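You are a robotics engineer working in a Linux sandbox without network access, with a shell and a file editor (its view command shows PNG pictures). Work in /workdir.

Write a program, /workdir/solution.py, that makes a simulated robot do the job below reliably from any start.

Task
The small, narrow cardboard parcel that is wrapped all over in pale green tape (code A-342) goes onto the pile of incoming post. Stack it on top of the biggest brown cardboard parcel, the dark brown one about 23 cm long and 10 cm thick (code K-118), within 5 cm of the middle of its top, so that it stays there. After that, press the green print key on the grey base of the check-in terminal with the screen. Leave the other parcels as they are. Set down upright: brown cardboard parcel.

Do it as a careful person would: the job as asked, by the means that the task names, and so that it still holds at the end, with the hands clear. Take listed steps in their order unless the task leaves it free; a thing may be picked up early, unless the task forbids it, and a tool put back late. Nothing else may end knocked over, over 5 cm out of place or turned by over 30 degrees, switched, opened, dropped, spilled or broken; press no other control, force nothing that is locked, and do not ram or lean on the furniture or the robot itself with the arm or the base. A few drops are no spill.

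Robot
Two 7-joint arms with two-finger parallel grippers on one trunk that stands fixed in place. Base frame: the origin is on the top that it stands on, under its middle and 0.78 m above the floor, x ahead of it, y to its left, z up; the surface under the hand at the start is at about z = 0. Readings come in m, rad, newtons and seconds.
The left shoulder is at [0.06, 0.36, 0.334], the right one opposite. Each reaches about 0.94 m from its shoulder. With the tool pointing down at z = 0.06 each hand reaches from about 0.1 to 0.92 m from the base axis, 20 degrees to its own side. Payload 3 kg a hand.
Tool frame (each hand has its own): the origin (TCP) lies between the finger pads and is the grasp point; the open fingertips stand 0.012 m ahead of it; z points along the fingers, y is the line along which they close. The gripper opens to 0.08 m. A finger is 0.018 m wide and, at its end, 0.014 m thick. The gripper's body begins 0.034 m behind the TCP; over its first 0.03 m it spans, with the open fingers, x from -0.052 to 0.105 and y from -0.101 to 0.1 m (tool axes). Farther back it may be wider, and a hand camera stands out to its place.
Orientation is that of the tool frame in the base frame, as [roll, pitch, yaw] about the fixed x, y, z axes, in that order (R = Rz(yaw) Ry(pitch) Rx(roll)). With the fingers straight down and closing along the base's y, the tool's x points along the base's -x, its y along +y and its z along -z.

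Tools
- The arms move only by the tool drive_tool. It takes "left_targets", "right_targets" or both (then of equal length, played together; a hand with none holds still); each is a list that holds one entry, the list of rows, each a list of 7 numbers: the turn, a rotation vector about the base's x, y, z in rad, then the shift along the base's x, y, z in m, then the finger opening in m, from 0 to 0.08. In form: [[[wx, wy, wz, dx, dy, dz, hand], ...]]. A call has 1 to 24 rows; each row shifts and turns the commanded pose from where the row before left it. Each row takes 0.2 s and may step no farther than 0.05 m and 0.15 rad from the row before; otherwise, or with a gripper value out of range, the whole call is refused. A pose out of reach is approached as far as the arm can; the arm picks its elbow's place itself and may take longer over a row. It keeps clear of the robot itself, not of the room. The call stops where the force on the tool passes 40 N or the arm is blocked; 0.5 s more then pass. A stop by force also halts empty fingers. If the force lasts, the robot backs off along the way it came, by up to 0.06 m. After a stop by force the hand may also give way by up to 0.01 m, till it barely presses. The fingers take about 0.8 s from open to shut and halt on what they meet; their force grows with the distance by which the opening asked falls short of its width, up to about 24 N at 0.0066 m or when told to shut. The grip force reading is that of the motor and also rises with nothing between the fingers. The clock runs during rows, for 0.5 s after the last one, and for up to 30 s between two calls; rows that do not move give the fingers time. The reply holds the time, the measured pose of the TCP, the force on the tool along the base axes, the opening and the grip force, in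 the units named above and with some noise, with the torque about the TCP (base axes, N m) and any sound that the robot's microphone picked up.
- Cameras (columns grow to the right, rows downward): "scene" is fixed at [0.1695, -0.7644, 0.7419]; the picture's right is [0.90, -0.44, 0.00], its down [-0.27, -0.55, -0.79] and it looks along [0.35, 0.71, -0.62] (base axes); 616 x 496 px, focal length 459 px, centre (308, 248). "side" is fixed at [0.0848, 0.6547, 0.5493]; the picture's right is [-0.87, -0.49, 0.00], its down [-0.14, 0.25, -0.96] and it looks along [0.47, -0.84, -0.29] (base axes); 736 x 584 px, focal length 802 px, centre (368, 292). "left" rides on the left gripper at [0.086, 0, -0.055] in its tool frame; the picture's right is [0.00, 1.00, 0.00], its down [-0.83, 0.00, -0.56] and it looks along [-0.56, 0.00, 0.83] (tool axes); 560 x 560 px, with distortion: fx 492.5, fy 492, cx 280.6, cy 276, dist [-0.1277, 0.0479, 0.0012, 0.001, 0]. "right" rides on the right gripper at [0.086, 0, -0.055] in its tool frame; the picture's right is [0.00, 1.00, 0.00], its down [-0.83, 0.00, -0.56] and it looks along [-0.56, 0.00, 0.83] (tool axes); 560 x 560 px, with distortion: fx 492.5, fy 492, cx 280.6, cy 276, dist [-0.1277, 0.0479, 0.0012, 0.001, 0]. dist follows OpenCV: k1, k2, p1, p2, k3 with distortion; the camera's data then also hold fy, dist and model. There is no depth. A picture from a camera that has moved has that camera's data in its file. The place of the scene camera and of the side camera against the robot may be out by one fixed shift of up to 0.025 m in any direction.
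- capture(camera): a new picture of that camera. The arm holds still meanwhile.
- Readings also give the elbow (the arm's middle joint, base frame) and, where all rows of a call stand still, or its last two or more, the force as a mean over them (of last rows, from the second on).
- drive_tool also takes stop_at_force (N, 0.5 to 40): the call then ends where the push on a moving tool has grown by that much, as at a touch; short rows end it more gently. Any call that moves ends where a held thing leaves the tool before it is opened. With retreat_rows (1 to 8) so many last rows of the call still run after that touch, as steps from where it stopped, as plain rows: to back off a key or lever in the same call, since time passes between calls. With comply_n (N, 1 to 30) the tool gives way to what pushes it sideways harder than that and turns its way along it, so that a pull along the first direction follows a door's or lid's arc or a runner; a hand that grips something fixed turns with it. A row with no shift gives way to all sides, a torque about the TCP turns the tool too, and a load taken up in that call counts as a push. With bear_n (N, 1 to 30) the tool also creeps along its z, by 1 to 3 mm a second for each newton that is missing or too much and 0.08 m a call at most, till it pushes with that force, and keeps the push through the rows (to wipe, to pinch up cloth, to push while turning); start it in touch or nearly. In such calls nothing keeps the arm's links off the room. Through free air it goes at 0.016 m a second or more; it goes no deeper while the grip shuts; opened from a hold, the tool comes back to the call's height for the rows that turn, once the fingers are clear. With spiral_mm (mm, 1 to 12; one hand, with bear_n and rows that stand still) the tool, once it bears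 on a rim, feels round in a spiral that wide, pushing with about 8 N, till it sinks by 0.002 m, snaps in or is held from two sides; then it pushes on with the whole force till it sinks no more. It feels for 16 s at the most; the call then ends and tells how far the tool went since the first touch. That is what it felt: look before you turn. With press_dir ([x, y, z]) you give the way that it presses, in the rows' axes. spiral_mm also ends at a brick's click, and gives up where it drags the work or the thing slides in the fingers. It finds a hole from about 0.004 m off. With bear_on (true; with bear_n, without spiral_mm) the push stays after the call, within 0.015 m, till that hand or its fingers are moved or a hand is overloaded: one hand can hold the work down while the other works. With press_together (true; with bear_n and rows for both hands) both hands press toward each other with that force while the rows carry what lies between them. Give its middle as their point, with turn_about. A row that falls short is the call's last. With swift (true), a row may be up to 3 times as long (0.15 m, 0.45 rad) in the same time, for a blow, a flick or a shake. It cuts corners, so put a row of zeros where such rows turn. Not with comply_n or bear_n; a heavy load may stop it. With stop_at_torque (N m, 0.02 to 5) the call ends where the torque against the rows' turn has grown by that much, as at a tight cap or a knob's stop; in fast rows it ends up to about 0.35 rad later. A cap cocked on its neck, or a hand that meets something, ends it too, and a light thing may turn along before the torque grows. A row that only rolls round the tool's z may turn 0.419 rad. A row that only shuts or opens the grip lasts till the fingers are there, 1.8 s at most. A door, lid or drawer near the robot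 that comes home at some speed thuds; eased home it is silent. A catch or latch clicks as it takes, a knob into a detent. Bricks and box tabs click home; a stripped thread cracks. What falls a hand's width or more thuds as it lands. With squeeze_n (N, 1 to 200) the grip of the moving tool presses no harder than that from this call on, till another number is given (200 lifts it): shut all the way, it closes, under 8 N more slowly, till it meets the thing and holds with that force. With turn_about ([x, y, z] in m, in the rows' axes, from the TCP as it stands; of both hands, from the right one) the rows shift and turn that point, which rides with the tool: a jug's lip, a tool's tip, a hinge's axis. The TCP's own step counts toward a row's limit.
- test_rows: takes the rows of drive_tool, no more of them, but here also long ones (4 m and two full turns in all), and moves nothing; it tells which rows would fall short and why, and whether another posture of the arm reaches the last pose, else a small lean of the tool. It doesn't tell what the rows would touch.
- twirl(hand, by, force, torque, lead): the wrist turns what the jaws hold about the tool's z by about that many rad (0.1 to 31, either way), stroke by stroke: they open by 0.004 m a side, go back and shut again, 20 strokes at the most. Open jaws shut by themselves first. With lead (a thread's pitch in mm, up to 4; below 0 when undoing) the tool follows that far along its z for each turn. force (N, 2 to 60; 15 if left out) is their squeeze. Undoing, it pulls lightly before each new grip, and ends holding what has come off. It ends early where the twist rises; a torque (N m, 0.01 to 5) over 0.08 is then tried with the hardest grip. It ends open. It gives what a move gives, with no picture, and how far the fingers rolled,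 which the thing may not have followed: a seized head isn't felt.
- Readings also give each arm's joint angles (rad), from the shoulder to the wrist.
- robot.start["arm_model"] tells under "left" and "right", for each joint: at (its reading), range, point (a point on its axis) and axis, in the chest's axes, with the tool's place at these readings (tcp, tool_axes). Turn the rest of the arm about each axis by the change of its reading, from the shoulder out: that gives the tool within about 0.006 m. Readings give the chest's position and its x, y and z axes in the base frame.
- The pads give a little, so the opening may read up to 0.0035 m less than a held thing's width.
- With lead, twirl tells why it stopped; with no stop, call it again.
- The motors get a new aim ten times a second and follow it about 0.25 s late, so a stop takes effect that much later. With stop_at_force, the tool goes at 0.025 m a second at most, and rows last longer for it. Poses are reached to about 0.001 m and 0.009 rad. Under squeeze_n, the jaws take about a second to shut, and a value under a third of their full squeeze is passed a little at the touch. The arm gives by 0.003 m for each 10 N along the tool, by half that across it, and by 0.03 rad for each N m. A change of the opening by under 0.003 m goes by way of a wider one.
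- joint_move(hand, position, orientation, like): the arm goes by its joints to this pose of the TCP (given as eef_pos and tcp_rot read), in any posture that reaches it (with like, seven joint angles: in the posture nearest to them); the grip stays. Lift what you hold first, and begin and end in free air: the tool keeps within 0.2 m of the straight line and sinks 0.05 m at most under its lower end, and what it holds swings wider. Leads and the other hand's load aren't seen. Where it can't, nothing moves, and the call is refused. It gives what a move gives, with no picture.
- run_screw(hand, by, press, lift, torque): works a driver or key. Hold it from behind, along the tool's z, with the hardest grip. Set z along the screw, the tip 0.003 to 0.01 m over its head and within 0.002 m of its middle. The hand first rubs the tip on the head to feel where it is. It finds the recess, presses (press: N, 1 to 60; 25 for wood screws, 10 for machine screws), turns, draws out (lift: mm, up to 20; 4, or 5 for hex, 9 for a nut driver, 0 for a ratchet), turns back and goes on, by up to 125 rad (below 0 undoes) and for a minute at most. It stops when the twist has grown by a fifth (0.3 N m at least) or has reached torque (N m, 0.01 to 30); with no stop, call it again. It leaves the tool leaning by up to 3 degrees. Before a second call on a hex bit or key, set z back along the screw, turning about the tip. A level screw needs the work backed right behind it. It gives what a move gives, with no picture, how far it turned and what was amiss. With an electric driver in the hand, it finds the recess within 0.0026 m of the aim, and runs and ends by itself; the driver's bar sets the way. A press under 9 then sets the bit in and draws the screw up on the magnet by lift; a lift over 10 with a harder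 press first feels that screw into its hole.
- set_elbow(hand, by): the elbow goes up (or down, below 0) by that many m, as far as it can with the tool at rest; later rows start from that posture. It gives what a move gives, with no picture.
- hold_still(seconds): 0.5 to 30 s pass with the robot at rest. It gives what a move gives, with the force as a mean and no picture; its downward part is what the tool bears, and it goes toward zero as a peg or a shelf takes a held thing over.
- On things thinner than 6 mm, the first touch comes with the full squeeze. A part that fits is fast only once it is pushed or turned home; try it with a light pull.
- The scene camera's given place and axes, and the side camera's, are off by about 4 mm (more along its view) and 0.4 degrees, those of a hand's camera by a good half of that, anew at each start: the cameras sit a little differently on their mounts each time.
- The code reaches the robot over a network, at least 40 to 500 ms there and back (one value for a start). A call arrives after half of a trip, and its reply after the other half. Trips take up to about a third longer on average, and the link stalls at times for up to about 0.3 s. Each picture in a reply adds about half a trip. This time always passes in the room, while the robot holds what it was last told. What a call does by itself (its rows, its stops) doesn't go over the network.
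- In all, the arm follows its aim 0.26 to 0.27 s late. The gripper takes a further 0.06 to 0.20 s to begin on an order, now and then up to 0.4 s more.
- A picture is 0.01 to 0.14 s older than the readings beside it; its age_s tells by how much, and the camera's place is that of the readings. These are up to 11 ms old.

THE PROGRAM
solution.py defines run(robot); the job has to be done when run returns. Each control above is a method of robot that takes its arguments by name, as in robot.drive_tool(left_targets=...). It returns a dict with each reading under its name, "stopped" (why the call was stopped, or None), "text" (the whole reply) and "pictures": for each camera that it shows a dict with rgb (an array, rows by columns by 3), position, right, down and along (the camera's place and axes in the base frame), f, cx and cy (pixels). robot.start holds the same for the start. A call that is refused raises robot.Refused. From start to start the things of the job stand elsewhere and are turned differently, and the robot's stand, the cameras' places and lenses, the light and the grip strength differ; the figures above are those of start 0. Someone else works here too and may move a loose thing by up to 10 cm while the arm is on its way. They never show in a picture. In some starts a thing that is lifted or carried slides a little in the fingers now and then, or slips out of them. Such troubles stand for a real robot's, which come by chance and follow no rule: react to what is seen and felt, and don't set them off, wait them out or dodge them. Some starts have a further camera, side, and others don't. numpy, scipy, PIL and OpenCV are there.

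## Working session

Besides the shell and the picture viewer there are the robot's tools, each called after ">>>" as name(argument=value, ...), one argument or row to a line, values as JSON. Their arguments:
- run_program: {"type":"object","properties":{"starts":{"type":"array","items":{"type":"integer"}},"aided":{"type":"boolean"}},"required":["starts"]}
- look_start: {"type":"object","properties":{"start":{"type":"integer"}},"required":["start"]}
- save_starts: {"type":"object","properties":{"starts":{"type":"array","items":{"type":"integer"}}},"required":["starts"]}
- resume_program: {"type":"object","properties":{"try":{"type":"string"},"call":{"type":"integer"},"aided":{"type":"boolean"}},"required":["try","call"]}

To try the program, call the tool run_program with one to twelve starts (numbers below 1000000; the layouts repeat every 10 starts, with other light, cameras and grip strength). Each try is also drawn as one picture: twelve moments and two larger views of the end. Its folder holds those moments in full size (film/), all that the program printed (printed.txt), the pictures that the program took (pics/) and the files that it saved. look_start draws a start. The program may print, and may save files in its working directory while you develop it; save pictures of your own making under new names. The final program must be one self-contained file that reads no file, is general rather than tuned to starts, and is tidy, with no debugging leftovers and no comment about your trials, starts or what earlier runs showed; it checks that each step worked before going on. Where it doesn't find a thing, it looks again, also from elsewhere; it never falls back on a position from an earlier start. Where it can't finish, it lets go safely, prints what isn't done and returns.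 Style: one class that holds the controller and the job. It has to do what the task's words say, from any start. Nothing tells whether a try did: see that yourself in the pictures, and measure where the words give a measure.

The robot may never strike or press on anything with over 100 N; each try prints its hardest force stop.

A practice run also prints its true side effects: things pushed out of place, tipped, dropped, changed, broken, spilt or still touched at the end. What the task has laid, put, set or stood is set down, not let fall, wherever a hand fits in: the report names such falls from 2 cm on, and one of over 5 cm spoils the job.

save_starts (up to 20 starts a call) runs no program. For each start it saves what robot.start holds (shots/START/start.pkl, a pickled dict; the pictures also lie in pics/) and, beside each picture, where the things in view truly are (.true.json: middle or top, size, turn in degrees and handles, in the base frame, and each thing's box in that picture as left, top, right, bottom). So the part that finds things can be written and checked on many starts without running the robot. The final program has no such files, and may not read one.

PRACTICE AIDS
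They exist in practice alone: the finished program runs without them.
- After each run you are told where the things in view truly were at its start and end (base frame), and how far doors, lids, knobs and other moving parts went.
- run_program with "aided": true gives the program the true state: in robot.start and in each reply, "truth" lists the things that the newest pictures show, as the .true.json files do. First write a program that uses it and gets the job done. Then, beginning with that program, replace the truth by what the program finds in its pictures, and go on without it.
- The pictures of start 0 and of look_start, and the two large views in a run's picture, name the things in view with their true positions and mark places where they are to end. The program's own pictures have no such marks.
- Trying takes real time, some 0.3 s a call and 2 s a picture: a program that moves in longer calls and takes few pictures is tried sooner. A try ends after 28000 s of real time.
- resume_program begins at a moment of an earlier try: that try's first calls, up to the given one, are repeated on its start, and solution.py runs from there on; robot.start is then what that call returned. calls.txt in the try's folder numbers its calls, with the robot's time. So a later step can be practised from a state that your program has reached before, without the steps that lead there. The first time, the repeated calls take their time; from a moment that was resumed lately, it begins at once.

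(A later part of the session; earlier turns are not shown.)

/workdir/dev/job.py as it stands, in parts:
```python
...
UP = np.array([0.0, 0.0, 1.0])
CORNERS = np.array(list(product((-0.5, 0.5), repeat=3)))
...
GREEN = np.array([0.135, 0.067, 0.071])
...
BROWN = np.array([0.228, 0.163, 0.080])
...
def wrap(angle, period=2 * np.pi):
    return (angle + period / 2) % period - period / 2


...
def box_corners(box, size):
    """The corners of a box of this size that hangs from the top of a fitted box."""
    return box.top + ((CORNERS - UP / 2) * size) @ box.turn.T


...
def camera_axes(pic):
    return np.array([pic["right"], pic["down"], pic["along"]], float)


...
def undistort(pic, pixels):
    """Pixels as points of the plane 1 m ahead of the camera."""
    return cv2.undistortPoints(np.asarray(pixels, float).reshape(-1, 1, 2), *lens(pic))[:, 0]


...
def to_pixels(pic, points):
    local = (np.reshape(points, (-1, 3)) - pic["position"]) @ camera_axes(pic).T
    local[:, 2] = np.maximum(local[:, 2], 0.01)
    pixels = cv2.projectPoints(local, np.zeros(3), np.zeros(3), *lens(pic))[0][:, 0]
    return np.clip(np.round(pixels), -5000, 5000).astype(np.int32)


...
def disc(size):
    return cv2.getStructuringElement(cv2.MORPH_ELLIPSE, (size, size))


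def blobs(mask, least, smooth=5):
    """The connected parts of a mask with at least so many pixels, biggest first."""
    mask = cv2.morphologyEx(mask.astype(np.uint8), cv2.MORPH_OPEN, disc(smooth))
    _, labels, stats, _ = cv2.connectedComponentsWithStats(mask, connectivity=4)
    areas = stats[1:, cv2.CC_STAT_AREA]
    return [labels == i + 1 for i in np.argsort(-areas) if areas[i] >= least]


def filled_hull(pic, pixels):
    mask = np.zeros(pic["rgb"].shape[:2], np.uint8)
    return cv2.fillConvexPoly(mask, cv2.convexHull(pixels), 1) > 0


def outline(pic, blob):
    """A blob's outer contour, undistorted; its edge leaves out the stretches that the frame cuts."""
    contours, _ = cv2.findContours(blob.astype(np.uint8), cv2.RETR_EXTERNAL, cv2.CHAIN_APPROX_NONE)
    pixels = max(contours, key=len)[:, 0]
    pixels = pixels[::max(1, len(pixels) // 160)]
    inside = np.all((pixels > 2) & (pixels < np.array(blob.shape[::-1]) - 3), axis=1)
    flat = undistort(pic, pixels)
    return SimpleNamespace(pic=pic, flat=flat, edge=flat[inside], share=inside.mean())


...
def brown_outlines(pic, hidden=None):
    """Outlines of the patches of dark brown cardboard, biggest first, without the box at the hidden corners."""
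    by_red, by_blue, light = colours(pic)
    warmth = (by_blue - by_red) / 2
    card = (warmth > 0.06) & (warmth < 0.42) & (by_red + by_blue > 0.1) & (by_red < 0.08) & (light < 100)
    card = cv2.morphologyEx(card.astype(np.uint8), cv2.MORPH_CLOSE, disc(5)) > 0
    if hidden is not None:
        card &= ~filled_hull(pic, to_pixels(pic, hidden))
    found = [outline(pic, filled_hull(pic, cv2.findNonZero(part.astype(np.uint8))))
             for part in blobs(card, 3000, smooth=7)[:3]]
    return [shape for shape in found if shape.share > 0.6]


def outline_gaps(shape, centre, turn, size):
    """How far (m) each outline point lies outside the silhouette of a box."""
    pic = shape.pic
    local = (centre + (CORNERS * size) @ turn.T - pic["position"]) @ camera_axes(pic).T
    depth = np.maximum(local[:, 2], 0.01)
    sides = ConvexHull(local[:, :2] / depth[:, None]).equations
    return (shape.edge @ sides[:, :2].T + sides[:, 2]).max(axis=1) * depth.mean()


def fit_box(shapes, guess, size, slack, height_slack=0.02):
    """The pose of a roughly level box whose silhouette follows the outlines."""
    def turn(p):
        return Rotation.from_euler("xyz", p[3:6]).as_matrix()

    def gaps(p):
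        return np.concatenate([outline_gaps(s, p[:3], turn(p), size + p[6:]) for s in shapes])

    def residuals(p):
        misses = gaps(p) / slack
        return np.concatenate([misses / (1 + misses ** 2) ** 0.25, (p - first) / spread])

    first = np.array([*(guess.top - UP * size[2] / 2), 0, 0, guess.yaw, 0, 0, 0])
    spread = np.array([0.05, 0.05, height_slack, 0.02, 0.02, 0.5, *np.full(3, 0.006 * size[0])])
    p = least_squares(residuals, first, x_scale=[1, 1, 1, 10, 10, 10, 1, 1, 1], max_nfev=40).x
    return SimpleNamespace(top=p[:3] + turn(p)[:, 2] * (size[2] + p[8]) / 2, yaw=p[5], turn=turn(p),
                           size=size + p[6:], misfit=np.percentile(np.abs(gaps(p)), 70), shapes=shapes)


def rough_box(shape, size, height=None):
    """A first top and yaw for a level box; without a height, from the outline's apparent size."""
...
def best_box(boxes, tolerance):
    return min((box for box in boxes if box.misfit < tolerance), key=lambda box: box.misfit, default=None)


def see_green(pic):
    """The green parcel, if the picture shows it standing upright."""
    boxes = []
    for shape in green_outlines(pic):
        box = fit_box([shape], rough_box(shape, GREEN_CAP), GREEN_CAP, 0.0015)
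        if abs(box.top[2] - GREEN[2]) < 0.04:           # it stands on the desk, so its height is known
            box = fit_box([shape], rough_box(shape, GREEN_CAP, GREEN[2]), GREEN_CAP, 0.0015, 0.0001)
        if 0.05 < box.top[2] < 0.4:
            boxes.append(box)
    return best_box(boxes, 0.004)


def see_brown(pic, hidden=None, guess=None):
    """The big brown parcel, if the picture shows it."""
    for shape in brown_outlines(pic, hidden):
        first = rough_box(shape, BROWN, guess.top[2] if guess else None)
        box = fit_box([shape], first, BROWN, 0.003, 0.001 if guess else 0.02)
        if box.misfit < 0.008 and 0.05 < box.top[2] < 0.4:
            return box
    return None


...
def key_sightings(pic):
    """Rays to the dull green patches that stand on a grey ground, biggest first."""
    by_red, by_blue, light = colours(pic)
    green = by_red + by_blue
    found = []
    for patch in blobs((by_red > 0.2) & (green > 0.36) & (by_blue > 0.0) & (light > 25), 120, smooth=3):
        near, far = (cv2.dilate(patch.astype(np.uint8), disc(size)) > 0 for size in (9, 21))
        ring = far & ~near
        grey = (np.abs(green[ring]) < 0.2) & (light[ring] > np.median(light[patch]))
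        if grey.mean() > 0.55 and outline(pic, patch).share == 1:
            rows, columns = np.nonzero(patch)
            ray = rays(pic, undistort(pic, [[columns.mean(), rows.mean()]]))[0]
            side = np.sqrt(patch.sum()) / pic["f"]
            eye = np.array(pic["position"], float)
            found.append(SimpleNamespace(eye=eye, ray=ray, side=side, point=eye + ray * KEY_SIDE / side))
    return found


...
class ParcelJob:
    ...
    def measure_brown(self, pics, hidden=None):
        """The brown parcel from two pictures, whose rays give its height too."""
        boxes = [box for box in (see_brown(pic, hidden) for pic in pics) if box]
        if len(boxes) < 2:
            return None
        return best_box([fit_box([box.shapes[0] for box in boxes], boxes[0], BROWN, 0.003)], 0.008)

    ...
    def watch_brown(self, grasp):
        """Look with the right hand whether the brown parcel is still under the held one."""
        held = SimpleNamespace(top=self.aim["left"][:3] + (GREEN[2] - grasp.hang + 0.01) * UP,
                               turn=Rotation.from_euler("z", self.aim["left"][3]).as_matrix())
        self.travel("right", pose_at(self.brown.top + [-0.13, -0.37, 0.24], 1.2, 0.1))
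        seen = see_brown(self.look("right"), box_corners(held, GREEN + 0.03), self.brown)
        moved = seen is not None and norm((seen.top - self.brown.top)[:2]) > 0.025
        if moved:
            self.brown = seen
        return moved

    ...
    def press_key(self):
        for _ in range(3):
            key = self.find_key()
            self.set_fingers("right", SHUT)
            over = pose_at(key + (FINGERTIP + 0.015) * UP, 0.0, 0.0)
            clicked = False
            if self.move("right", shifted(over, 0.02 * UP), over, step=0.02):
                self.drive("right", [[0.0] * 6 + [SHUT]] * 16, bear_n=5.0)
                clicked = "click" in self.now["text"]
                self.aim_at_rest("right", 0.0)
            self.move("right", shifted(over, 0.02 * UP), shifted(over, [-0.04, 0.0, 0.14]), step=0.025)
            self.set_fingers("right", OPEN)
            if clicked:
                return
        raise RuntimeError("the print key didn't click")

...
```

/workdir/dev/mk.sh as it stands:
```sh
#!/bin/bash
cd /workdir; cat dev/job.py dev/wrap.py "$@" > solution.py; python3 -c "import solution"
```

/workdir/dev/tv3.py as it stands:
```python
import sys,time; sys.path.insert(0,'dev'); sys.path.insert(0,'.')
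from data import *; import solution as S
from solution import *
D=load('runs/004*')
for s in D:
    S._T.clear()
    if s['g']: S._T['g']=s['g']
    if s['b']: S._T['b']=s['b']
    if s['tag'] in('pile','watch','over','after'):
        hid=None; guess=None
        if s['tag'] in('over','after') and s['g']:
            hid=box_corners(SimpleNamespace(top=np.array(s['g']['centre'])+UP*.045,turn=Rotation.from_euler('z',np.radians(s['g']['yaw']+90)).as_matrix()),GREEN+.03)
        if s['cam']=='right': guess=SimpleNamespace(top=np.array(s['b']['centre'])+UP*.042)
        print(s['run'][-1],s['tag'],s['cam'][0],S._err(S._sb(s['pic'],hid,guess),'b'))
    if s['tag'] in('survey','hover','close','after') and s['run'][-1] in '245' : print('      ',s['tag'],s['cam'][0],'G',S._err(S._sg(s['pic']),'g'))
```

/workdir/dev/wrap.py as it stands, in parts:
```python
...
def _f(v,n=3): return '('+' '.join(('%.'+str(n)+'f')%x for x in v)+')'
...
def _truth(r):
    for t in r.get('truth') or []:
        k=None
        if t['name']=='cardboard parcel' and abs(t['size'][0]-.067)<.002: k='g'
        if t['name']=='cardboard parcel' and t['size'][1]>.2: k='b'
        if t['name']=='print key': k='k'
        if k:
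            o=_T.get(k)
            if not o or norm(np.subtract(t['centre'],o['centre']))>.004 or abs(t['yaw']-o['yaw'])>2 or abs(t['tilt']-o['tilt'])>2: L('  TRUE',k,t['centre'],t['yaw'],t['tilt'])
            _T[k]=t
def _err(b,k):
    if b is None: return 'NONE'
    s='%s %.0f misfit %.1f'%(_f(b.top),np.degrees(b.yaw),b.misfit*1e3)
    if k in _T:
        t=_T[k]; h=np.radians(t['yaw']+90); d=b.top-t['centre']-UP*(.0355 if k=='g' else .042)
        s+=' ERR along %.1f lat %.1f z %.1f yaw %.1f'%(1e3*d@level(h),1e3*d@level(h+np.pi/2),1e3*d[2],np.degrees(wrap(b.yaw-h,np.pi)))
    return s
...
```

View /workdir/dev/v.png

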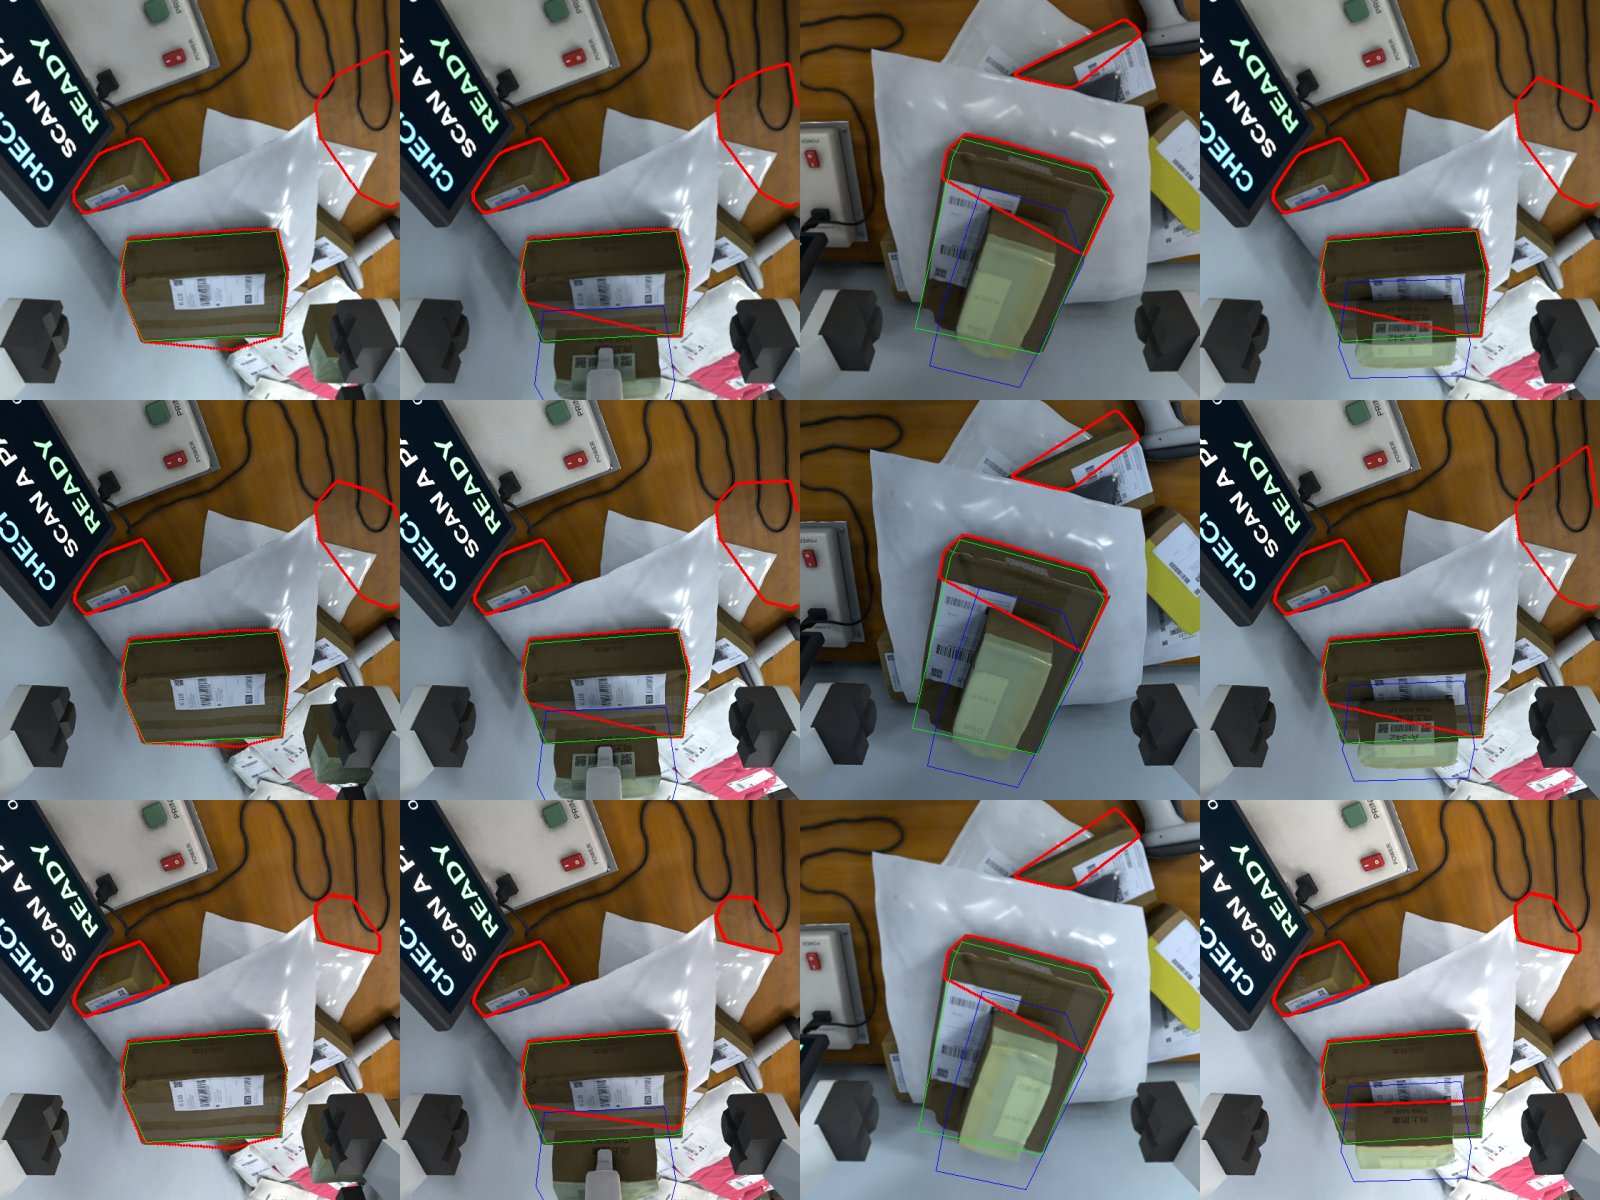

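```bash
cd /workdir && python3 - <<'E'
import re
s=open('dev/job.py').read()
def rep(a,b):
    global s
    assert s.count(a)==1,(s.count(a),a); s=s.replace(a,b)
rep('''def outline(pic, blob):
    """A blob's outer contour, undistorted; its edge leaves out the stretches that the frame cuts."""
''','''def grown(mask, size):
    return cv2.dilate(mask.astype(np.uint8), disc(size)) > 0


def outline(pic, blob, trusted=None):
    """A blob's outer contour, undistorted; its edge is the part that is trusted and not cut by the frame."""
''')
rep('''    flat = undistort(pic, pixels)
    return SimpleNamespace(pic=pic, flat=flat''','''    if trusted is not None:
        inside &= trusted[pixels[:, 1], pixels[:, 0]]
    flat = undistort(pic, pixels)
    return SimpleNamespace(pic=pic, flat=flat''')
rep('''    if hidden is not None:
        card &= ~filled_hull(pic, to_pixels(pic, hidden))
    found = [outline(pic, filled_hull(pic, cv2.findNonZero(part.astype(np.uint8))))
             for part in blobs(card, 3000, smooth=7)[:3]]
    return [shape for shape in found if shape.share > 0.6]
''','''    cover = np.zeros_like(card) if hidden is None else filled_hull(pic, to_pixels(pic, hidden))
    found = []
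    for part in blobs(card, 3000, smooth=7)[:3]:
        part &= ~cover
        if part.any():                                  # the hull bridges the label and the hidden stretch
            hull = filled_hull(pic, cv2.findNonZero(part.astype(np.uint8)))
            found.append(outline(pic, hull, grown(part, 9) & ~grown(cover, 5)))
    return [shape for shape in found if shape.share > 0.45]
''')
rep('''def outline_gaps(shape, centre, turn, size):
    """How far (m) each outline point lies outside the silhouette of a box."""
    pic = shape.pic
    local = (centre + (CORNERS * size) @ turn.T - pic["position"]) @ camera_axes(pic).T
    depth = np.maximum(local[:, 2], 0.01)
    sides = ConvexHull(local[:, :2] / depth[:, None]).equations
    return (shape.edge @ sides[:, :2].T + sides[:, 2]).max(axis=1) * depth.mean()
''','''def silhouette(pic, corners):
    """The undistorted hull of a box's corners in a picture, and their mean depth."""
    local = (corners - pic["position"]) @ camera_axes(pic).T
    depth = np.maximum(local[:, 2], 0.01)
    return ConvexHull(local[:, :2] / depth[:, None]), depth.mean()


def outline_gaps(shape, corners):
    """How far (m) each point of an outline's edge lies outside the silhouette of a box."""
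    hull, depth = silhouette(shape.pic, corners)
    return (shape.edge @ hull.equations[:, :2].T + hull.equations[:, 2]).max(axis=1) * depth
''')
rep('''    def gaps(p):
        return np.concatenate([outline_gaps(s, p[:3], turn(p), size + p[6:]) for s in shapes])
''','''    def corners(p):
        return p[:3] + (CORNERS * (size + p[6:])) @ turn(p).T

    def gaps(p):
        return np.concatenate([outline_gaps(shape, corners(p)) for shape in shapes])
''')
rep('''    return SimpleNamespace(top=p[:3] + turn(p)[:, 2] * (size[2] + p[8]) / 2, yaw=p[5], turn=turn(p),
                           size=size + p[6:], misfit=np.percentile(np.abs(gaps(p)), 70), shapes=shapes)
''','''    filled = min(cv2.contourArea(s.flat.astype(np.float32)) / silhouette(s.pic, corners(p))[0].volume for s in shapes)
    return SimpleNamespace(top=p[:3] + turn(p)[:, 2] * (size[2] + p[8]) / 2, yaw=p[5], turn=turn(p), size=size + p[6:],
                           misfit=np.percentile(np.abs(gaps(p)), 70), filled=filled, shapes=shapes)
''')
rep('''    return min((box for box in boxes if box.misfit < tolerance), key=lambda box: box.misfit, default=None)
''','''    """The box that follows its outlines best, among those that they fill and that stand at a likely height."""
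    likely = [box for box in boxes if box.misfit < tolerance and box.filled > 0.6 and 0.05 < box.top[2] < 0.4]
    return min(likely, key=lambda box: box.misfit, default=None)
''')
rep('''        if 0.05 < box.top[2] < 0.4:
            boxes.append(box)
''','''        boxes.append(box)
''')
rep('''def see_brown(pic, hidden=None, guess=None):
    """The big brown parcel, if the picture shows it."""
    for shape in brown_outlines(pic, hidden):
        first = rough_box(shape, BROWN, guess.top[2] if guess else None)
        box = fit_box([shape], first, BROWN, 0.003, 0.001 if guess else 0.02)
        if box.misfit < 0.008 and 0.05 < box.top[2] < 0.4:
            return box
    return None
''','''def see_brown(pic, hidden=None, before=None):
    """The big brown parcel, if the picture shows it. If it was seen before, only near there and as high."""
    for shape in brown_outlines(pic, hidden):
        if before:
            box = fit_box([shape], before, BROWN, 0.003, 0.001)
        else:
            box = fit_box([shape], rough_box(shape, BROWN), BROWN, 0.003)
        if best_box([box], 0.006) and not (before and norm(box.top - before.top) > 0.13):
            return box
    return None
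''')
rep('''        near, far = (cv2.dilate(patch.astype(np.uint8), disc(size)) > 0 for size in (9, 21))
        ring = far & ~near
''','''        ring = grown(patch, 21) & ~grown(patch, 9)
''')
rep("(see_brown(pic, hidden) for pic in pics)","(see_brown(pic, hidden, self.brown) for pic in pics)")
rep("box_corners(held, GREEN + 0.03)","box_corners(held, GREEN + 0.02)")
open('dev/job.py','w').write(s)
w=open('dev/wrap.py').read()
w=w.replace("s='%s %.0f misfit %.1f'%(_f(b.top),np.degrees(b.yaw),b.misfit*1e3)","s='%s %.0f misfit %.1f fill %.2f'%(_f(b.top),np.degrees(b.yaw),b.misfit*1e3,b.filled)")
open('dev/wrap.py','w').write(w)
t=open('dev/tv3.py').read()
t=t.replace("if s['cam']=='right': guess=SimpleNamespace(top=np.array(s['b']['centre'])+UP*.042)","if s['tag']=='pile': continue\n        guess=SimpleNamespace(top=np.array(s['b']['centre'])+UP*.042+np.r_[np.random.uniform(-.07,.07,2),0],yaw=-.26+np.random.uniform(-.3,.3))").replace("GREEN+.03","GREEN+.02").replace("'245'","''  and 0")
open('dev/tv3.py','w').write(t)
E
dev/mk.sh; python3 dev/tv3.py | cut -c1-130;  python3 dev/tv3.py | cut -c1-130
```

```text
4 watch r (0.603 0.221 0.240) -16 misfit 1.2 fill 1.04 ERR along -2.6 lat -6.6 z 2.4 yaw -0.7
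4 over r (0.603 0.220 0.240) -16 misfit 1.1 fill 1.00 ERR along -2.6 lat -7.6 z 1.6 yaw -0.6
4 after l (0.600 0.227 0.240) -15 misfit 0.7 fill 0.70 ERR along -6.8 lat -1.6 z 1.7 yaw 0.3
4 after r (0.603 0.220 0.240) -16 misfit 1.2 fill 1.00 ERR along -2.3 lat -7.5 z 1.7 yaw -0.5
5 watch r (0.604 0.218 0.240) -16 misfit 1.1 fill 1.02 ERR along -0.4 lat -9.1 z 1.7 yaw -0.8
5 over r (0.604 0.218 0.239) -16 misfit 1.2 fill 1.00 ERR along -0.7 lat -9.7 z 1.1 yaw -1.0
5 after l (0.600 0.226 0.239) -15 misfit 0.7 fill 0.69 ERR along -6.4 lat -2.9 z 1.3 yaw -0.1
5 after r (0.604 0.218 0.239) -16 misfit 1.1 fill 1.00 ERR along -0.6 lat -10.0 z 1.1 yaw -0.9
6 watch r (0.607 0.220 0.240) -16 misfit 1.2 fill 1.02 ERR along 1.7 lat -6.6 z 2.0 yaw -0.7
6 over r (0.606 0.220 0.239) -16 misfit 1.2 fill 1.00 ERR along 1.3 lat -7.4 z 0.8 yaw -0.6
6 after l (0.598 0.227 0.239) -15 misfit 0.8 fill 0.67 ERR along -8.6 lat -2.4 z 1.2 yaw 0.0
6 after r (0.606 0.220 0.239) -16 misfit 1.2 fill 1.01 ERR along 1.3 lat -7.0 z 0.8 yaw -1.2
4 watch r (0.603 0.221 0.240) -16 misfit 1.2 fill 1.04 ERR along -2.6 lat -6.6 z 2.4 yaw -0.7
4 over r (0.603 0.220 0.240) -16 misfit 1.1 fill 1.00 ERR along -2.6 lat -7.5 z 1.6 yaw -0.6
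4 after l (0.600 0.227 0.240) -15 misfit 0.7 fill 0.70 ERR along -6.8 lat -1.6 z 1.7 yaw 0.3
4 after r (0.603 0.220 0.240) -16 misfit 1.2 fill 1.00 ERR along -2.3 lat -7.4 z 1.7 yaw -0.5
5 watch r (0.604 0.218 0.240) -16 misfit 1.1 fill 1.02 ERR along -0.4 lat -9.2 z 1.7 yaw -0.8
5 over r (0.604 0.218 0.239) -16 misfit 1.2 fill 1.00 ERR along -0.6 lat -9.7 z 1.1 yaw -1.0
5 after l (0.600 0.226 0.239) -15 misfit 0.7 fill 0.69 ERR along -6.3 lat -2.9 z 1.3 yaw -0.1
5 after r (0.604 0.217 0.239) -16 misfit 1.1 fill 1.00 ERR along -0.6 lat -10.0 z 1.1 yaw -0.9
6 watch r (0.607 0.220 0.240) -16 misfit 1.2 fill 1.02 ERR along 1.7 lat -6.6 z 2.0 yaw -0.7
6 over r (0.606 0.220 0.239) -16 misfit 1.1 fill 1.00 ERR along 1.3 lat -7.3 z 0.8 yaw -0.6
6 after l (0.598 0.227 0.239) -15 misfit 0.8 fill 0.67 ERR along -8.6 lat -2.4 z 1.2 yaw 0.0
6 after r (0.606 0.220 0.239) -16 misfit 1.2 fill 1.01 ERR along 1.3 lat -7.0 z 0.8 yaw -1.2
```

```bash
cd /workdir && sed -i 's/box.filled > 0.6/box.filled > 0.5/' dev/job.py && dev/mk.sh
```

```text
(no output)
```

>>> run_program(
  starts=[4,1,7,8],
  aided=true,
)

```text
start 4: the program crashed; ended at 0 s after 0 calls; force stops 0; side effects: none; picture: runs/008_start4/film.png
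truly, at the start (base frame, m): cardboard parcel middle [0.34, -0.271, 0.036], turned -141.0 degrees; cardboard parcel middle [0.607, 0.227, 0.196], turned -105.0 degrees; print key middle [0.532, -0.145, 0.049], slid to -0.0 (shut 0.0, open 0.003); large padded mailer middle [0.584, 0.254, 0.122], turned -95.0 degrees; padded mailer middle [0.609, 0.222, 0.118], turned -95.0 degrees; mode dial middle [0.548, -0.262, 0.054], turned to -40.0 degrees (shut -40.0, open 40.0); undo key middle [0.532, -0.192, 0.049], slid to -0.0 (shut 0.0, open 0.003)
truly, at the end (base frame, m): cardboard parcel middle [0.34, -0.271, 0.036], turned -141.0 degrees; cardboard parcel middle [0.607, 0.227, 0.196], turned -105.0 degrees; print key middle [0.532, -0.145, 0.049], slid to -0.0 (shut 0.0, open 0.003); large padded mailer middle [0.584, 0.254, 0.122], turned -95.0 degrees; padded mailer middle [0.609, 0.222, 0.118], turned -95.0 degrees; mode dial middle [0.548, -0.262, 0.054], turned to -40.0 degrees (shut -40.0, open 40.0); undo key middle [0.532, -0.192, 0.049], slid to -0.0 (shut 0.0, open 0.003)
truly, parts that move: print key slides from 0 (shut) to 3 (open) mm: -0 at the start, -0 to -0 on the way, -0 at the end; mode dial turns from -40 (shut) to 40 (open) degrees: -40 at the start, -40 to -40 on the way, -40 at the end; undo key slides from 0 (shut) to 3 (open) mm: -0 at the start, -0 to -0 on the way, -0 at the end
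Traceback (most recent call last):
  File "solution.py", line 749, in run
    _LOG.clear(); _T.clear(); Dev.shots=[]; _truth(robot.start)
                                            ~~~~~~^^^^^^^^^^^^^
  File "solution.py", line 711, in _truth
    if not o or norm(np.subtract(t['centre'],o['centre']))>.004 or abs(t['yaw']-o['yaw'])>2 or abs(t['tilt']-o['tilt'])>2: L('  TRUE',k,t['centre'],t['yaw'],t['tilt'])
                                                                                                                                                    ~^^^^^^^
KeyError: 'yaw'

start 1: the program crashed; ended at 0 s after 0 calls; force stops 0; side effects: none; picture: runs/008_start1/film.png
truly, at the start (base frame, m): cardboard parcel middle [0.234, -0.271, 0.036], turned -159.0 degrees; cardboard parcel middle [0.607, 0.227, 0.196], turned -105.0 degrees; print key middle [0.532, -0.145, 0.049], slid to -0.0 (shut 0.0, open 0.003); large padded mailer middle [0.584, 0.254, 0.122], turned -95.0 degrees; padded mailer middle [0.609, 0.222, 0.118], turned -95.0 degrees; mode dial middle [0.548, -0.262, 0.054], turned to -40.0 degrees (shut -40.0, open 40.0); undo key middle [0.532, -0.192, 0.049], slid to -0.0 (shut 0.0, open 0.003); cardboard parcel middle [0.702, 0.115, 0.056], turned -86.0 degrees; terminal power switch middle [0.536, -0.08, 0.048], turned to 12.0 degrees (shut -12.0, open 12.0); scanner plug middle [0.635, -0.085, 0.069], turned -90.0 degrees; parcel terminal plug middle [0.77, -0.38, 0.16], turned -90.0 degrees; dark mailing bag middle [0.52, 0.306, 0.087], turned -74.0 degrees; feed key middle [0.555, -0.5, 0.08], slid to -0.0 (shut 0.0, open 0.003); printer lid middle [0.639, -0.47, 0.085], turned to -0.0 degrees (shut 0.0, open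 105.0); cardboard parcel middle [0.589, 0.306, 0.035], turned -76.0 degrees
truly, at the end (base frame, m): cardboard parcel middle [0.234, -0.271, 0.036], turned -159.0 degrees; cardboard parcel middle [0.607, 0.227, 0.196], turned -105.0 degrees; print key middle [0.532, -0.145, 0.049], slid to -0.0 (shut 0.0, open 0.003); large padded mailer middle [0.584, 0.254, 0.122], turned -95.0 degrees; padded mailer middle [0.609, 0.222, 0.118], turned -95.0 degrees; mode dial middle [0.548, -0.262, 0.054], turned to -40.0 degrees (shut -40.0, open 40.0); undo key middle [0.532, -0.192, 0.049], slid to -0.0 (shut 0.0, open 0.003); cardboard parcel middle [0.702, 0.115, 0.056], turned -86.0 degrees; terminal power switch middle [0.536, -0.08, 0.048], turned to 12.0 degrees (shut -12.0, open 12.0); scanner plug middle [0.635, -0.085, 0.069], turned -90.0 degrees; parcel terminal plug middle [0.77, -0.38, 0.16], turned -90.0 degrees; dark mailing bag middle [0.52, 0.306, 0.087], turned -74.0 degrees; feed key middle [0.555, -0.5, 0.08], slid to -0.0 (shut 0.0, open 0.003); printer lid middle [0.639, -0.47, 0.085], turned to -0.0 degrees (shut 0.0, open 105.0); cardboard parcel middle [0.589, 0.306, 0.035], turned -76.0 degrees
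truly, parts that move: print key slides from 0 (shut) to 3 (open) mm: -0 at the start, -0 to -0 on the way, -0 at the end; mode dial turns from -40 (shut) to 40 (open) degrees: -40 at the start, -40 to -40 on the way, -40 at the end; undo key slides from 0 (shut) to 3 (open) mm: -0 at the start, -0 to -0 on the way, -0 at the end; terminal power switch turns from -12 (shut) to 12 (open) degrees: 12 at the start, 12 to 12 on the way, 12 at the end; feed key slides from 0 (shut) to 3 (open) mm: -0 at the start, -0 to -0 on the way, -0 at the end; printer lid turns from 0 (shut) to 105 (open) degrees: -0 at the start, -0 to -0 on the way, -0 at the end
Traceback (most recent call last):
  File "solution.py", line 749, in run
    _LOG.clear(); _T.clear(); Dev.shots=[]; _truth(robot.start)
                                            ~~~~~~^^^^^^^^^^^^^
  File "solution.py", line 711, in _truth
    if not o or norm(np.subtract(t['centre'],o['centre']))>.004 or abs(t['yaw']-o['yaw'])>2 or abs(t['tilt']-o['tilt'])>2: L('  TRUE',k,t['centre'],t['yaw'],t['tilt'])
                                                                                                                                                    ~^^^^^^^
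KeyError: 'yaw'

start 7: the program crashed; ended at 0 s after 0 calls; force stops 0; side effects: none; picture: runs/008_start7/film.png
truly, at the start (base frame, m): cardboard parcel middle [0.285, -0.417, 0.036], turned 138.0 degrees; cardboard parcel middle [0.607, 0.227, 0.196], turned -105.0 degrees; print key middle [0.532, -0.145, 0.049], slid to -0.0 (shut 0.0, open 0.003); large padded mailer middle [0.584, 0.254, 0.122], turned -95.0 degrees; mode dial middle [0.548, -0.262, 0.054], turned to -40.0 degrees (shut -40.0, open 40.0)
truly, at the end (base frame, m): cardboard parcel middle [0.285, -0.417, 0.036], turned 138.0 degrees; cardboard parcel middle [0.607, 0.227, 0.196], turned -105.0 degrees; print key middle [0.532, -0.145, 0.049], slid to -0.0 (shut 0.0, open 0.003); large padded mailer middle [0.584, 0.254, 0.122], turned -95.0 degrees; mode dial middle [0.548, -0.262, 0.054], turned to -40.0 degrees (shut -40.0, open 40.0)
truly, parts that move: print key slides from 0 (shut) to 3 (open) mm: -0 at the start, -0 to -0 on the way, -0 at the end; mode dial turns from -40 (shut) to 40 (open) degrees: -40 at the start, -40 to -40 on the way, -40 at the end
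Traceback (most recent call last):
  File "solution.py", line 749, in run
    _LOG.clear(); _T.clear(); Dev.shots=[]; _truth(robot.start)
                                            ~~~~~~^^^^^^^^^^^^^
  File "solution.py", line 711, in _truth
    if not o or norm(np.subtract(t['centre'],o['centre']))>.004 or abs(t['yaw']-o['yaw'])>2 or abs(t['tilt']-o['tilt'])>2: L('  TRUE',k,t['centre'],t['yaw'],t['tilt'])
                                                                                                                                                    ~^^^^^^^
KeyError: 'yaw'

start 8: the program crashed; ended at 0 s after 0 calls; force stops 0; side effects: none; picture: runs/008_start8/film.png
truly, at the start (base frame, m): cardboard parcel middle [0.216, -0.212, 0.036], turned -166.0 degrees; cardboard parcel middle [0.607, 0.277, 0.196], turned -105.0 degrees; print key middle [0.532, -0.095, 0.049], slid to -0.0 (shut 0.0, open 0.003); large padded mailer middle [0.584, 0.304, 0.122], turned -95.0 degrees; padded mailer middle [0.609, 0.272, 0.118], turned -95.0 degrees; mode dial middle [0.548, -0.212, 0.054], turned to -40.0 degrees (shut -40.0, open 40.0); dark mailing bag middle [0.52, 0.356, 0.087], turned -74.0 degrees; undo key middle [0.532, -0.142, 0.049], slid to -0.0 (shut 0.0, open 0.003); parcel terminal plug middle [0.77, -0.33, 0.16], turned -90.0 degrees; feed key middle [0.555, -0.45, 0.08], slid to -0.0 (shut 0.0, open 0.003); printer lid middle [0.639, -0.42, 0.085], turned to -0.0 degrees (shut 0.0, open 105.0); cardboard parcel middle [0.589, 0.356, 0.035], turned -76.0 degrees; cardboard parcel middle [0.702, 0.165, 0.056], turned -86.0 degrees; label printer middle [0.61, -0.42, 0.039], turned -90.0 degrees; terminal power switch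 middle [0.536, -0.03, 0.048], turned to 12.0 degrees (shut -12.0, open 12.0); scanner plug middle [0.635, -0.035, 0.069], turned -90.0 degrees
truly, at the end (base frame, m): cardboard parcel middle [0.216, -0.212, 0.036], turned -166.0 degrees; cardboard parcel middle [0.607, 0.277, 0.196], turned -105.0 degrees; print key middle [0.532, -0.095, 0.049], slid to -0.0 (shut 0.0, open 0.003); large padded mailer middle [0.584, 0.304, 0.122], turned -95.0 degrees; padded mailer middle [0.609, 0.272, 0.118], turned -95.0 degrees; mode dial middle [0.548, -0.212, 0.054], turned to -40.0 degrees (shut -40.0, open 40.0); dark mailing bag middle [0.52, 0.356, 0.087], turned -74.0 degrees; undo key middle [0.532, -0.142, 0.049], slid to -0.0 (shut 0.0, open 0.003); parcel terminal plug middle [0.77, -0.33, 0.16], turned -90.0 degrees; feed key middle [0.555, -0.45, 0.08], slid to -0.0 (shut 0.0, open 0.003); printer lid middle [0.639, -0.42, 0.085], turned to -0.0 degrees (shut 0.0, open 105.0); cardboard parcel middle [0.589, 0.356, 0.035], turned -76.0 degrees; cardboard parcel middle [0.702, 0.165, 0.056], turned -86.0 degrees; label printer middle [0.61, -0.42, 0.039], turned -90.0 degrees; terminal power switch middle [0.536, -0.03, 0.048], turned to 12.0 degrees (shut -12.0, open 12.0); scanner plug middle [0.635, -0.035, 0.069], turned -90.0 degrees
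truly, parts that move: print key slides from 0 (shut) to 3 (open) mm: -0 at the start, -0 to -0 on the way, -0 at the end; mode dial turns from -40 (shut) to 40 (open) degrees: -40 at the start, -40 to -40 on the way, -40 at the end; undo key slides from 0 (shut) to 3 (open) mm: -0 at the start, -0 to -0 on the way, -0 at the end; feed key slides from 0 (shut) to 3 (open) mm: -0 at the start, -0 to -0 on the way, -0 at the end; printer lid turns from 0 (shut) to 105 (open) degrees: -0 at the start, -0 to -0 on the way, -0 at the end; terminal power switch turns from -12 (shut) to 12 (open) degrees: 12 at the start, 12 to 12 on the way, 12 at the end
Traceback (most recent call last):
  File "solution.py", line 749, in run
    _LOG.clear(); _T.clear(); Dev.shots=[]; _truth(robot.start)
                                            ~~~~~~^^^^^^^^^^^^^
  File "solution.py", line 711, in _truth
    if not o or norm(np.subtract(t['centre'],o['centre']))>.004 or abs(t['yaw']-o['yaw'])>2 or abs(t['tilt']-o['tilt'])>2: L('  TRUE',k,t['centre'],t['yaw'],t['tilt'])
                                                                                                                                                    ~^^^^^^^
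KeyError: 'yaw'
```

```bash
cd /workdir && sed -i "s/            o=_T.get(k)/            o=_T.get(k); t.setdefault('yaw',0); t.setdefault('tilt',0)/" dev/wrap.py && dev/mk.sh && rm -rf runs/008*
```

```text
(no output)
```

>>> run_program(
  starts=[4],
  aided=true,
)

```text
start 4: the program ran to its end; ended at 71 s after 42 calls; force stops 0; side effects: none; picture: runs/009_start4/film.png
truly, at the start (base frame, m): cardboard parcel middle [0.34, -0.271, 0.036], turned -141.0 degrees; cardboard parcel middle [0.607, 0.227, 0.196], turned -105.0 degrees; print key middle [0.532, -0.145, 0.049], slid to -0.0 (shut 0.0, open 0.003); large padded mailer middle [0.584, 0.254, 0.122], turned -95.0 degrees; padded mailer middle [0.609, 0.222, 0.118], turned -95.0 degrees; mode dial middle [0.548, -0.262, 0.054], turned to -40.0 degrees (shut -40.0, open 40.0); undo key middle [0.532, -0.192, 0.049], slid to -0.0 (shut 0.0, open 0.003)
truly, at the end (base frame, m): cardboard parcel middle [0.603, 0.228, 0.274], turned -105.0 degrees; cardboard parcel middle [0.607, 0.227, 0.196], turned -105.0 degrees; print key middle [0.532, -0.145, 0.049], slid to -0.0 (shut 0.0, open 0.003); large padded mailer middle [0.584, 0.254, 0.122], turned -95.0 degrees; padded mailer middle [0.609, 0.222, 0.118], turned -95.0 degrees; mode dial middle [0.548, -0.262, 0.054], turned to -40.0 degrees (shut -40.0, open 40.0); dark mailing bag middle [0.52, 0.306, 0.087], turned -74.0 degrees; undo key middle [0.532, -0.192, 0.049], slid to -0.0 (shut 0.0, open 0.003)
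truly, parts that move: print key slides from 0 (shut) to 3 (open) mm: -0 at the start, -0 to 3 on the way, -0 at the end; mode dial turns from -40 (shut) to 40 (open) degrees: -40 at the start, -40 to -40 on the way, -40 at the end; undo key slides from 0 (shut) to 3 (open) mm: -0 at the start, -0 to -0 on the way, -0 at the end; terminal power switch turns from -12 (shut) to 12 (open) degrees: 12 at the start, 12 to 12 on the way, 12 at the end; feed key slides from 0 (shut) to 3 (open) mm: -0 at the start, -0 to -0 on the way, -0 at the end; printer lid turns from 0 (shut) to 105 (open) degrees: -0 at the start, -0 to -0 on the way, -0 at the end
Done: the green parcel stands on the brown one and the print key was pressed.
```

```bash
cd /workdir && cat $(ls -d runs/* | tail -1)/log.txt | cut -c1-210
```

```text
  TRUE g [0.34, -0.271, 0.036] -141.0 0
  TRUE b [0.607, 0.227, 0.196] -105.0 3
  TRUE k [0.532, -0.145, 0.049] 0 0
  1.6 look_around l 4 (0.448 0.171 0.500) w 0.0801 F (-0.2 -1.3 -0.7) T (0.01 0.00 0.00) q (0.3 -0.3 0.1 1.9 0.1 1.7 0.4) 
  look l look_around #0
  see_brown (0.600 0.228 0.244) 165 misfit 0.7 fill 0.99 ERR along -7.0 lat -1.1 z 5.8 yaw 0.1
  3.4 view_pile l 3 (0.439 0.284 0.503) w 0.0801 F (0.4 0.5 1.4) T (-0.03 -0.01 0.02) q (0.2 -0.4 -0.0 2.0 0.0 1.7 0.2) 
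  look l view_pile #1
  5.2 view_pile l 3 (0.442 0.175 0.504) w 0.0801 F (0.0 0.2 0.1) T (0.03 0.01 0.01) q (0.3 -0.3 0.1 1.9 0.1 1.7 0.4) 
  look l view_pile #2
  see_brown (0.600 0.230 0.246) 166 misfit 1.1 fill 0.99 ERR along -7.4 lat 1.2 z 8.4 yaw 0.6
  see_brown (0.600 0.228 0.244) 165 misfit 0.8 fill 0.99 ERR along -7.1 lat -1.1 z 6.0 yaw 0.2
  measure_brown (0.603 0.229 0.239) 165 misfit 1.3 fill 0.99 ERR along -4.8 lat 1.2 z 1.0 yaw 0.1
  7.7 look_around r 6 (0.419 -0.301 0.469) w 0.0800 F (0.3 -0.5 0.0) T (-0.01 0.00 0.00) q (0.1 -0.2 0.0 1.9 0.1 2.0 0.1) 
  look r look_around #3
  see_green (0.339 -0.274 0.071) 130 misfit 0.9 fill 0.99 ERR along 1.5 lat -3.1 z -0.5 yaw 0.7
 11.4 park r 13 (0.328 -0.778 0.549) w 0.0800 F (-0.1 0.4 -0.1) T (-0.02 0.01 0.00) q (0.2 -0.4 -1.0 1.7 -0.3 1.7 -2.1) 
  GRASP {'hand': 'left', 'heading': -0.88, 'lean': 0.0, 'offset': 0.0, 'direct': 1.0, 'cost': 0.08} tests 1
 15.4 close_in l 15 (0.318 -0.251 0.196) w 0.0801 F (0.9 0.3 0.4) T (-0.01 0.04 0.02) q (0.8 0.5 0.5 1.7 -0.3 0.9 0.5) 
  look l close_in #4
  see_green (0.341 -0.268 0.071) 130 misfit 0.9 fill 0.99 ERR along -2.1 lat 2.4 z -0.7 yaw 0.7
 17.3 close_in l 4 (0.341 -0.269 0.105) w 0.0801 F (-0.7 0.5 0.5) T (0.02 -0.04 0.03) q (0.8 0.8 0.4 1.6 -0.4 0.8 0.5) 
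  look l close_in #5
  see_green (0.341 -0.268 0.071) 130 misfit 0.9 fill 0.98 ERR along -1.8 lat 2.6 z -1.0 yaw 0.6
 18.7 pick l 1 (0.341 -0.269 0.100) w 0.0801 F (-0.4 0.0 -0.3) T (0.00 0.03 -0.02) q (0.8 0.8 0.4 1.6 -0.4 0.8 0.5) 
 21.8 pick l 12 (0.341 -0.268 0.045) w 0.0801 F (-0.2 -0.7 0.0) T (0.04 -0.02 -0.01) q (0.8 0.9 0.4 1.6 -0.4 0.8 0.5) 
 23.5 set_fingers l 1 (0.341 -0.268 0.045) w 0.0670 F (0.9 0.8 1.7) T (0.14 0.18 0.01) q (0.8 0.9 0.4 1.6 -0.4 0.8 0.5) 
 25.0 put_on_pile l 4 (0.341 -0.267 0.126) w 0.0670 F (0.3 1.1 -2.0) T (0.01 0.03 -0.01) q (0.8 0.7 0.4 1.6 -0.4 0.9 0.5) 
 29.8 put_on_pile l 20 (0.525 0.148 0.320) w 0.0670 F (0.1 -0.3 -2.4) T (0.04 -0.01 -0.03) q (0.2 -0.1 0.2 2.2 0.0 1.0 -0.0) 
 31.3 put_on_pile l 4 (0.602 0.230 0.317) w 0.0670 F (0.9 -0.7 -2.1) T (0.00 0.00 -0.01) q (0.1 0.0 0.1 2.1 -0.0 1.0 -0.0) 
 35.4 watch_brown r 17 (0.472 -0.141 0.478) w 0.0800 F (0.2 0.6 0.0) T (0.03 -0.02 0.00) q (0.4 -0.3 0.1 2.1 0.1 1.3 -0.8) 
  look r watch_brown #6
  TRUE g [0.603, 0.229, 0.308] -105.0 0
  see_brown (0.602 0.220 0.240) 164 misfit 1.2 fill 1.00 ERR along -3.0 lat -7.8 z 2.2 yaw -0.6
 38.1 set_down l 14 (0.602 0.229 0.285) w 0.0670 F (-0.4 -0.1 -2.6) T (0.02 -0.01 0.02) q (0.1 0.1 0.1 2.1 -0.0 1.0 -0.0) STOP stopped in row 8 (left hand): the force on the tool changed by as much as was asked
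  SHORT of (0.603 0.229 0.249 -0.261 0.000) at (0.602 0.229 0.285 -0.260 -0.000) 
 39.2 set_fingers l 1 (0.602 0.229 0.285) w 0.0798 F (0.1 -0.4 0.3) T (-0.01 0.01 0.01) q (0.1 0.1 0.1 2.1 -0.0 1.0 -0.0) 
 40.7 withdraw l 4 (0.602 0.230 0.345) w 0.0798 F (0.0 0.0 0.5) T (-0.03 -0.01 -0.04) q (0.1 0.0 0.1 2.0 0.0 1.1 -0.0) 
 41.8 withdraw l 2 (0.571 0.235 0.405) w 0.0798 F (0.1 -0.1 -0.4) T (-0.01 -0.02 -0.01) q (0.1 -0.1 0.1 2.0 0.0 1.2 -0.0) 
 43.5 view_pile l 5 (0.444 0.285 0.501) w 0.0798 F (-0.3 -0.3 -0.5) T (-0.01 -0.01 -0.02) q (0.1 -0.4 0.1 2.0 0.1 1.7 0.1) 
  look l view_pile #7
  TRUE g [0.603, 0.228, 0.274] -105.0 3
 45.1 view_pile l 3 (0.444 0.174 0.501) w 0.0798 F (-0.5 -1.7 0.4) T (-0.02 -0.02 -0.02) q (0.1 -0.3 0.2 1.9 0.1 1.7 0.4) 
  look l view_pile #8
  see_green (0.595 0.231 0.311) 165 misfit 1.0 fill 0.99 ERR along -8.2 lat 0.8 z 1.2 yaw 0.4
  see_green (0.598 0.230 0.309) 165 misfit 1.1 fill 0.98 ERR along -5.5 lat 0.7 z -0.8 yaw 0.4
  see_brown (0.601 0.230 0.241) 165 misfit 0.8 fill 0.73 ERR along -6.0 lat 1.1 z 2.8 yaw -0.2
  see_brown (0.602 0.230 0.239) 165 misfit 0.7 fill 1.00 ERR along -5.9 lat 1.6 z 1.4 yaw -0.1
  measure_brown (0.602 0.230 0.239) 165 misfit 1.1 fill 0.74 ERR along -5.8 lat 1.2 z 1.3 yaw -0.1
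  look_at_stack (0.598 0.230 0.308) 165 misfit 1.1 fill 0.98 ERR along -5.7 lat 0.8 z -1.4 yaw 0.4
 49.1 look_around r 13 (0.419 -0.302 0.468) w 0.0800 F (0.6 0.7 0.7) T (0.02 0.04 0.01) q (0.1 -0.2 0.0 2.0 0.1 2.0 0.1) 
  look r look_around #9
 51.3 find_key r 5 (0.430 -0.199 0.325) w 0.0800 F (-0.3 0.3 0.0) T (0.00 0.00 0.00) q (0.2 -0.4 0.2 2.5 0.1 1.0 0.3) 
  look r find_key #10
 55.5 find_key r 16 (0.502 -0.137 0.158) w 0.0800 F (0.0 -0.1 0.9) T (0.00 -0.03 -0.03) q (0.2 0.1 0.3 2.4 -0.1 0.6 0.5) 
  look r find_key #11
  key (0.532 -0.146 0.049) ERR (0.2 -0.9 -5.4)
 57.4 set_fingers r 1 (0.502 -0.137 0.158) w 0.0000 F (-0.5 -0.7 -0.6) T (0.00 0.04 -0.02) q (0.2 0.1 0.3 2.4 -0.1 0.6 0.5) 
 59.3 press_key r 6 (0.531 -0.147 0.073) w 0.0000 F (-0.7 -0.6 0.2) T (0.00 -0.01 0.01) q (0.2 0.4 0.2 2.3 -0.2 0.4 0.6) 
 63.2 press_key r 16 (0.531 -0.146 0.063) w 0.0000 F (0.0 -1.0 2.9) T (-0.04 0.01 0.04) q (0.2 0.4 0.2 2.3 -0.2 0.4 0.6) heard: click 
 65.5 press_key r 8 (0.490 -0.147 0.213) w 0.0000 F (0.7 0.2 0.5) T (0.00 0.03 -0.01) q (0.2 -0.0 0.3 2.4 0.0 0.7 0.5) 
 67.3 set_fingers r 1 (0.491 -0.147 0.213) w 0.0795 F (0.1 0.0 0.1) T (0.04 0.01 0.01) q (0.2 -0.0 0.3 2.4 0.0 0.7 0.5) 
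 71.1 run r 14 (0.420 -0.300 0.469) w 0.0795 F (-0.4 0.5 0.5) T (-0.02 -0.03 -0.02) q (0.1 -0.2 0.0 1.9 0.1 2.0 0.1) 
```

```bash
cd /workdir && sed -i 's/(FINGERTIP + 0.015) \* UP/(FINGERTIP + 0.022) * UP/; s/\[SHUT\]\] \* 16, bear_n/[SHUT]] * 18, bear_n/' dev/job.py && dev/mk.sh && cat > dev/sum.sh <<'E'
#!/bin/bash
# short digest of the logs of one batch
cd /workdir; for d in runs/$1_*; do echo "== $d $(tail -1 $d/printed.txt | cut -c1-150)"; grep -E "TRUE [gb]|GRASP|SHORT|STOP|NONE|heard|Error|key \(" $d/log.txt | grep -v -E "^ *[0-9.]+ (set_down|press_key).*(click|as much as)|SHORT of \([0-9. -]{12}0.2[45]" | sed -E "s/'(hand|heading|lean|offset|direct|cost)': //g; s/ F \(.*q \([^)]*\)//; s/stopped in row//; s/the force on the tool changed by as much as was asked/force/; s/; the commanded.*//" | cut -c1-${2:-150}; done
E
chmod +x dev/sum.sh
```

```text
(no output)
```

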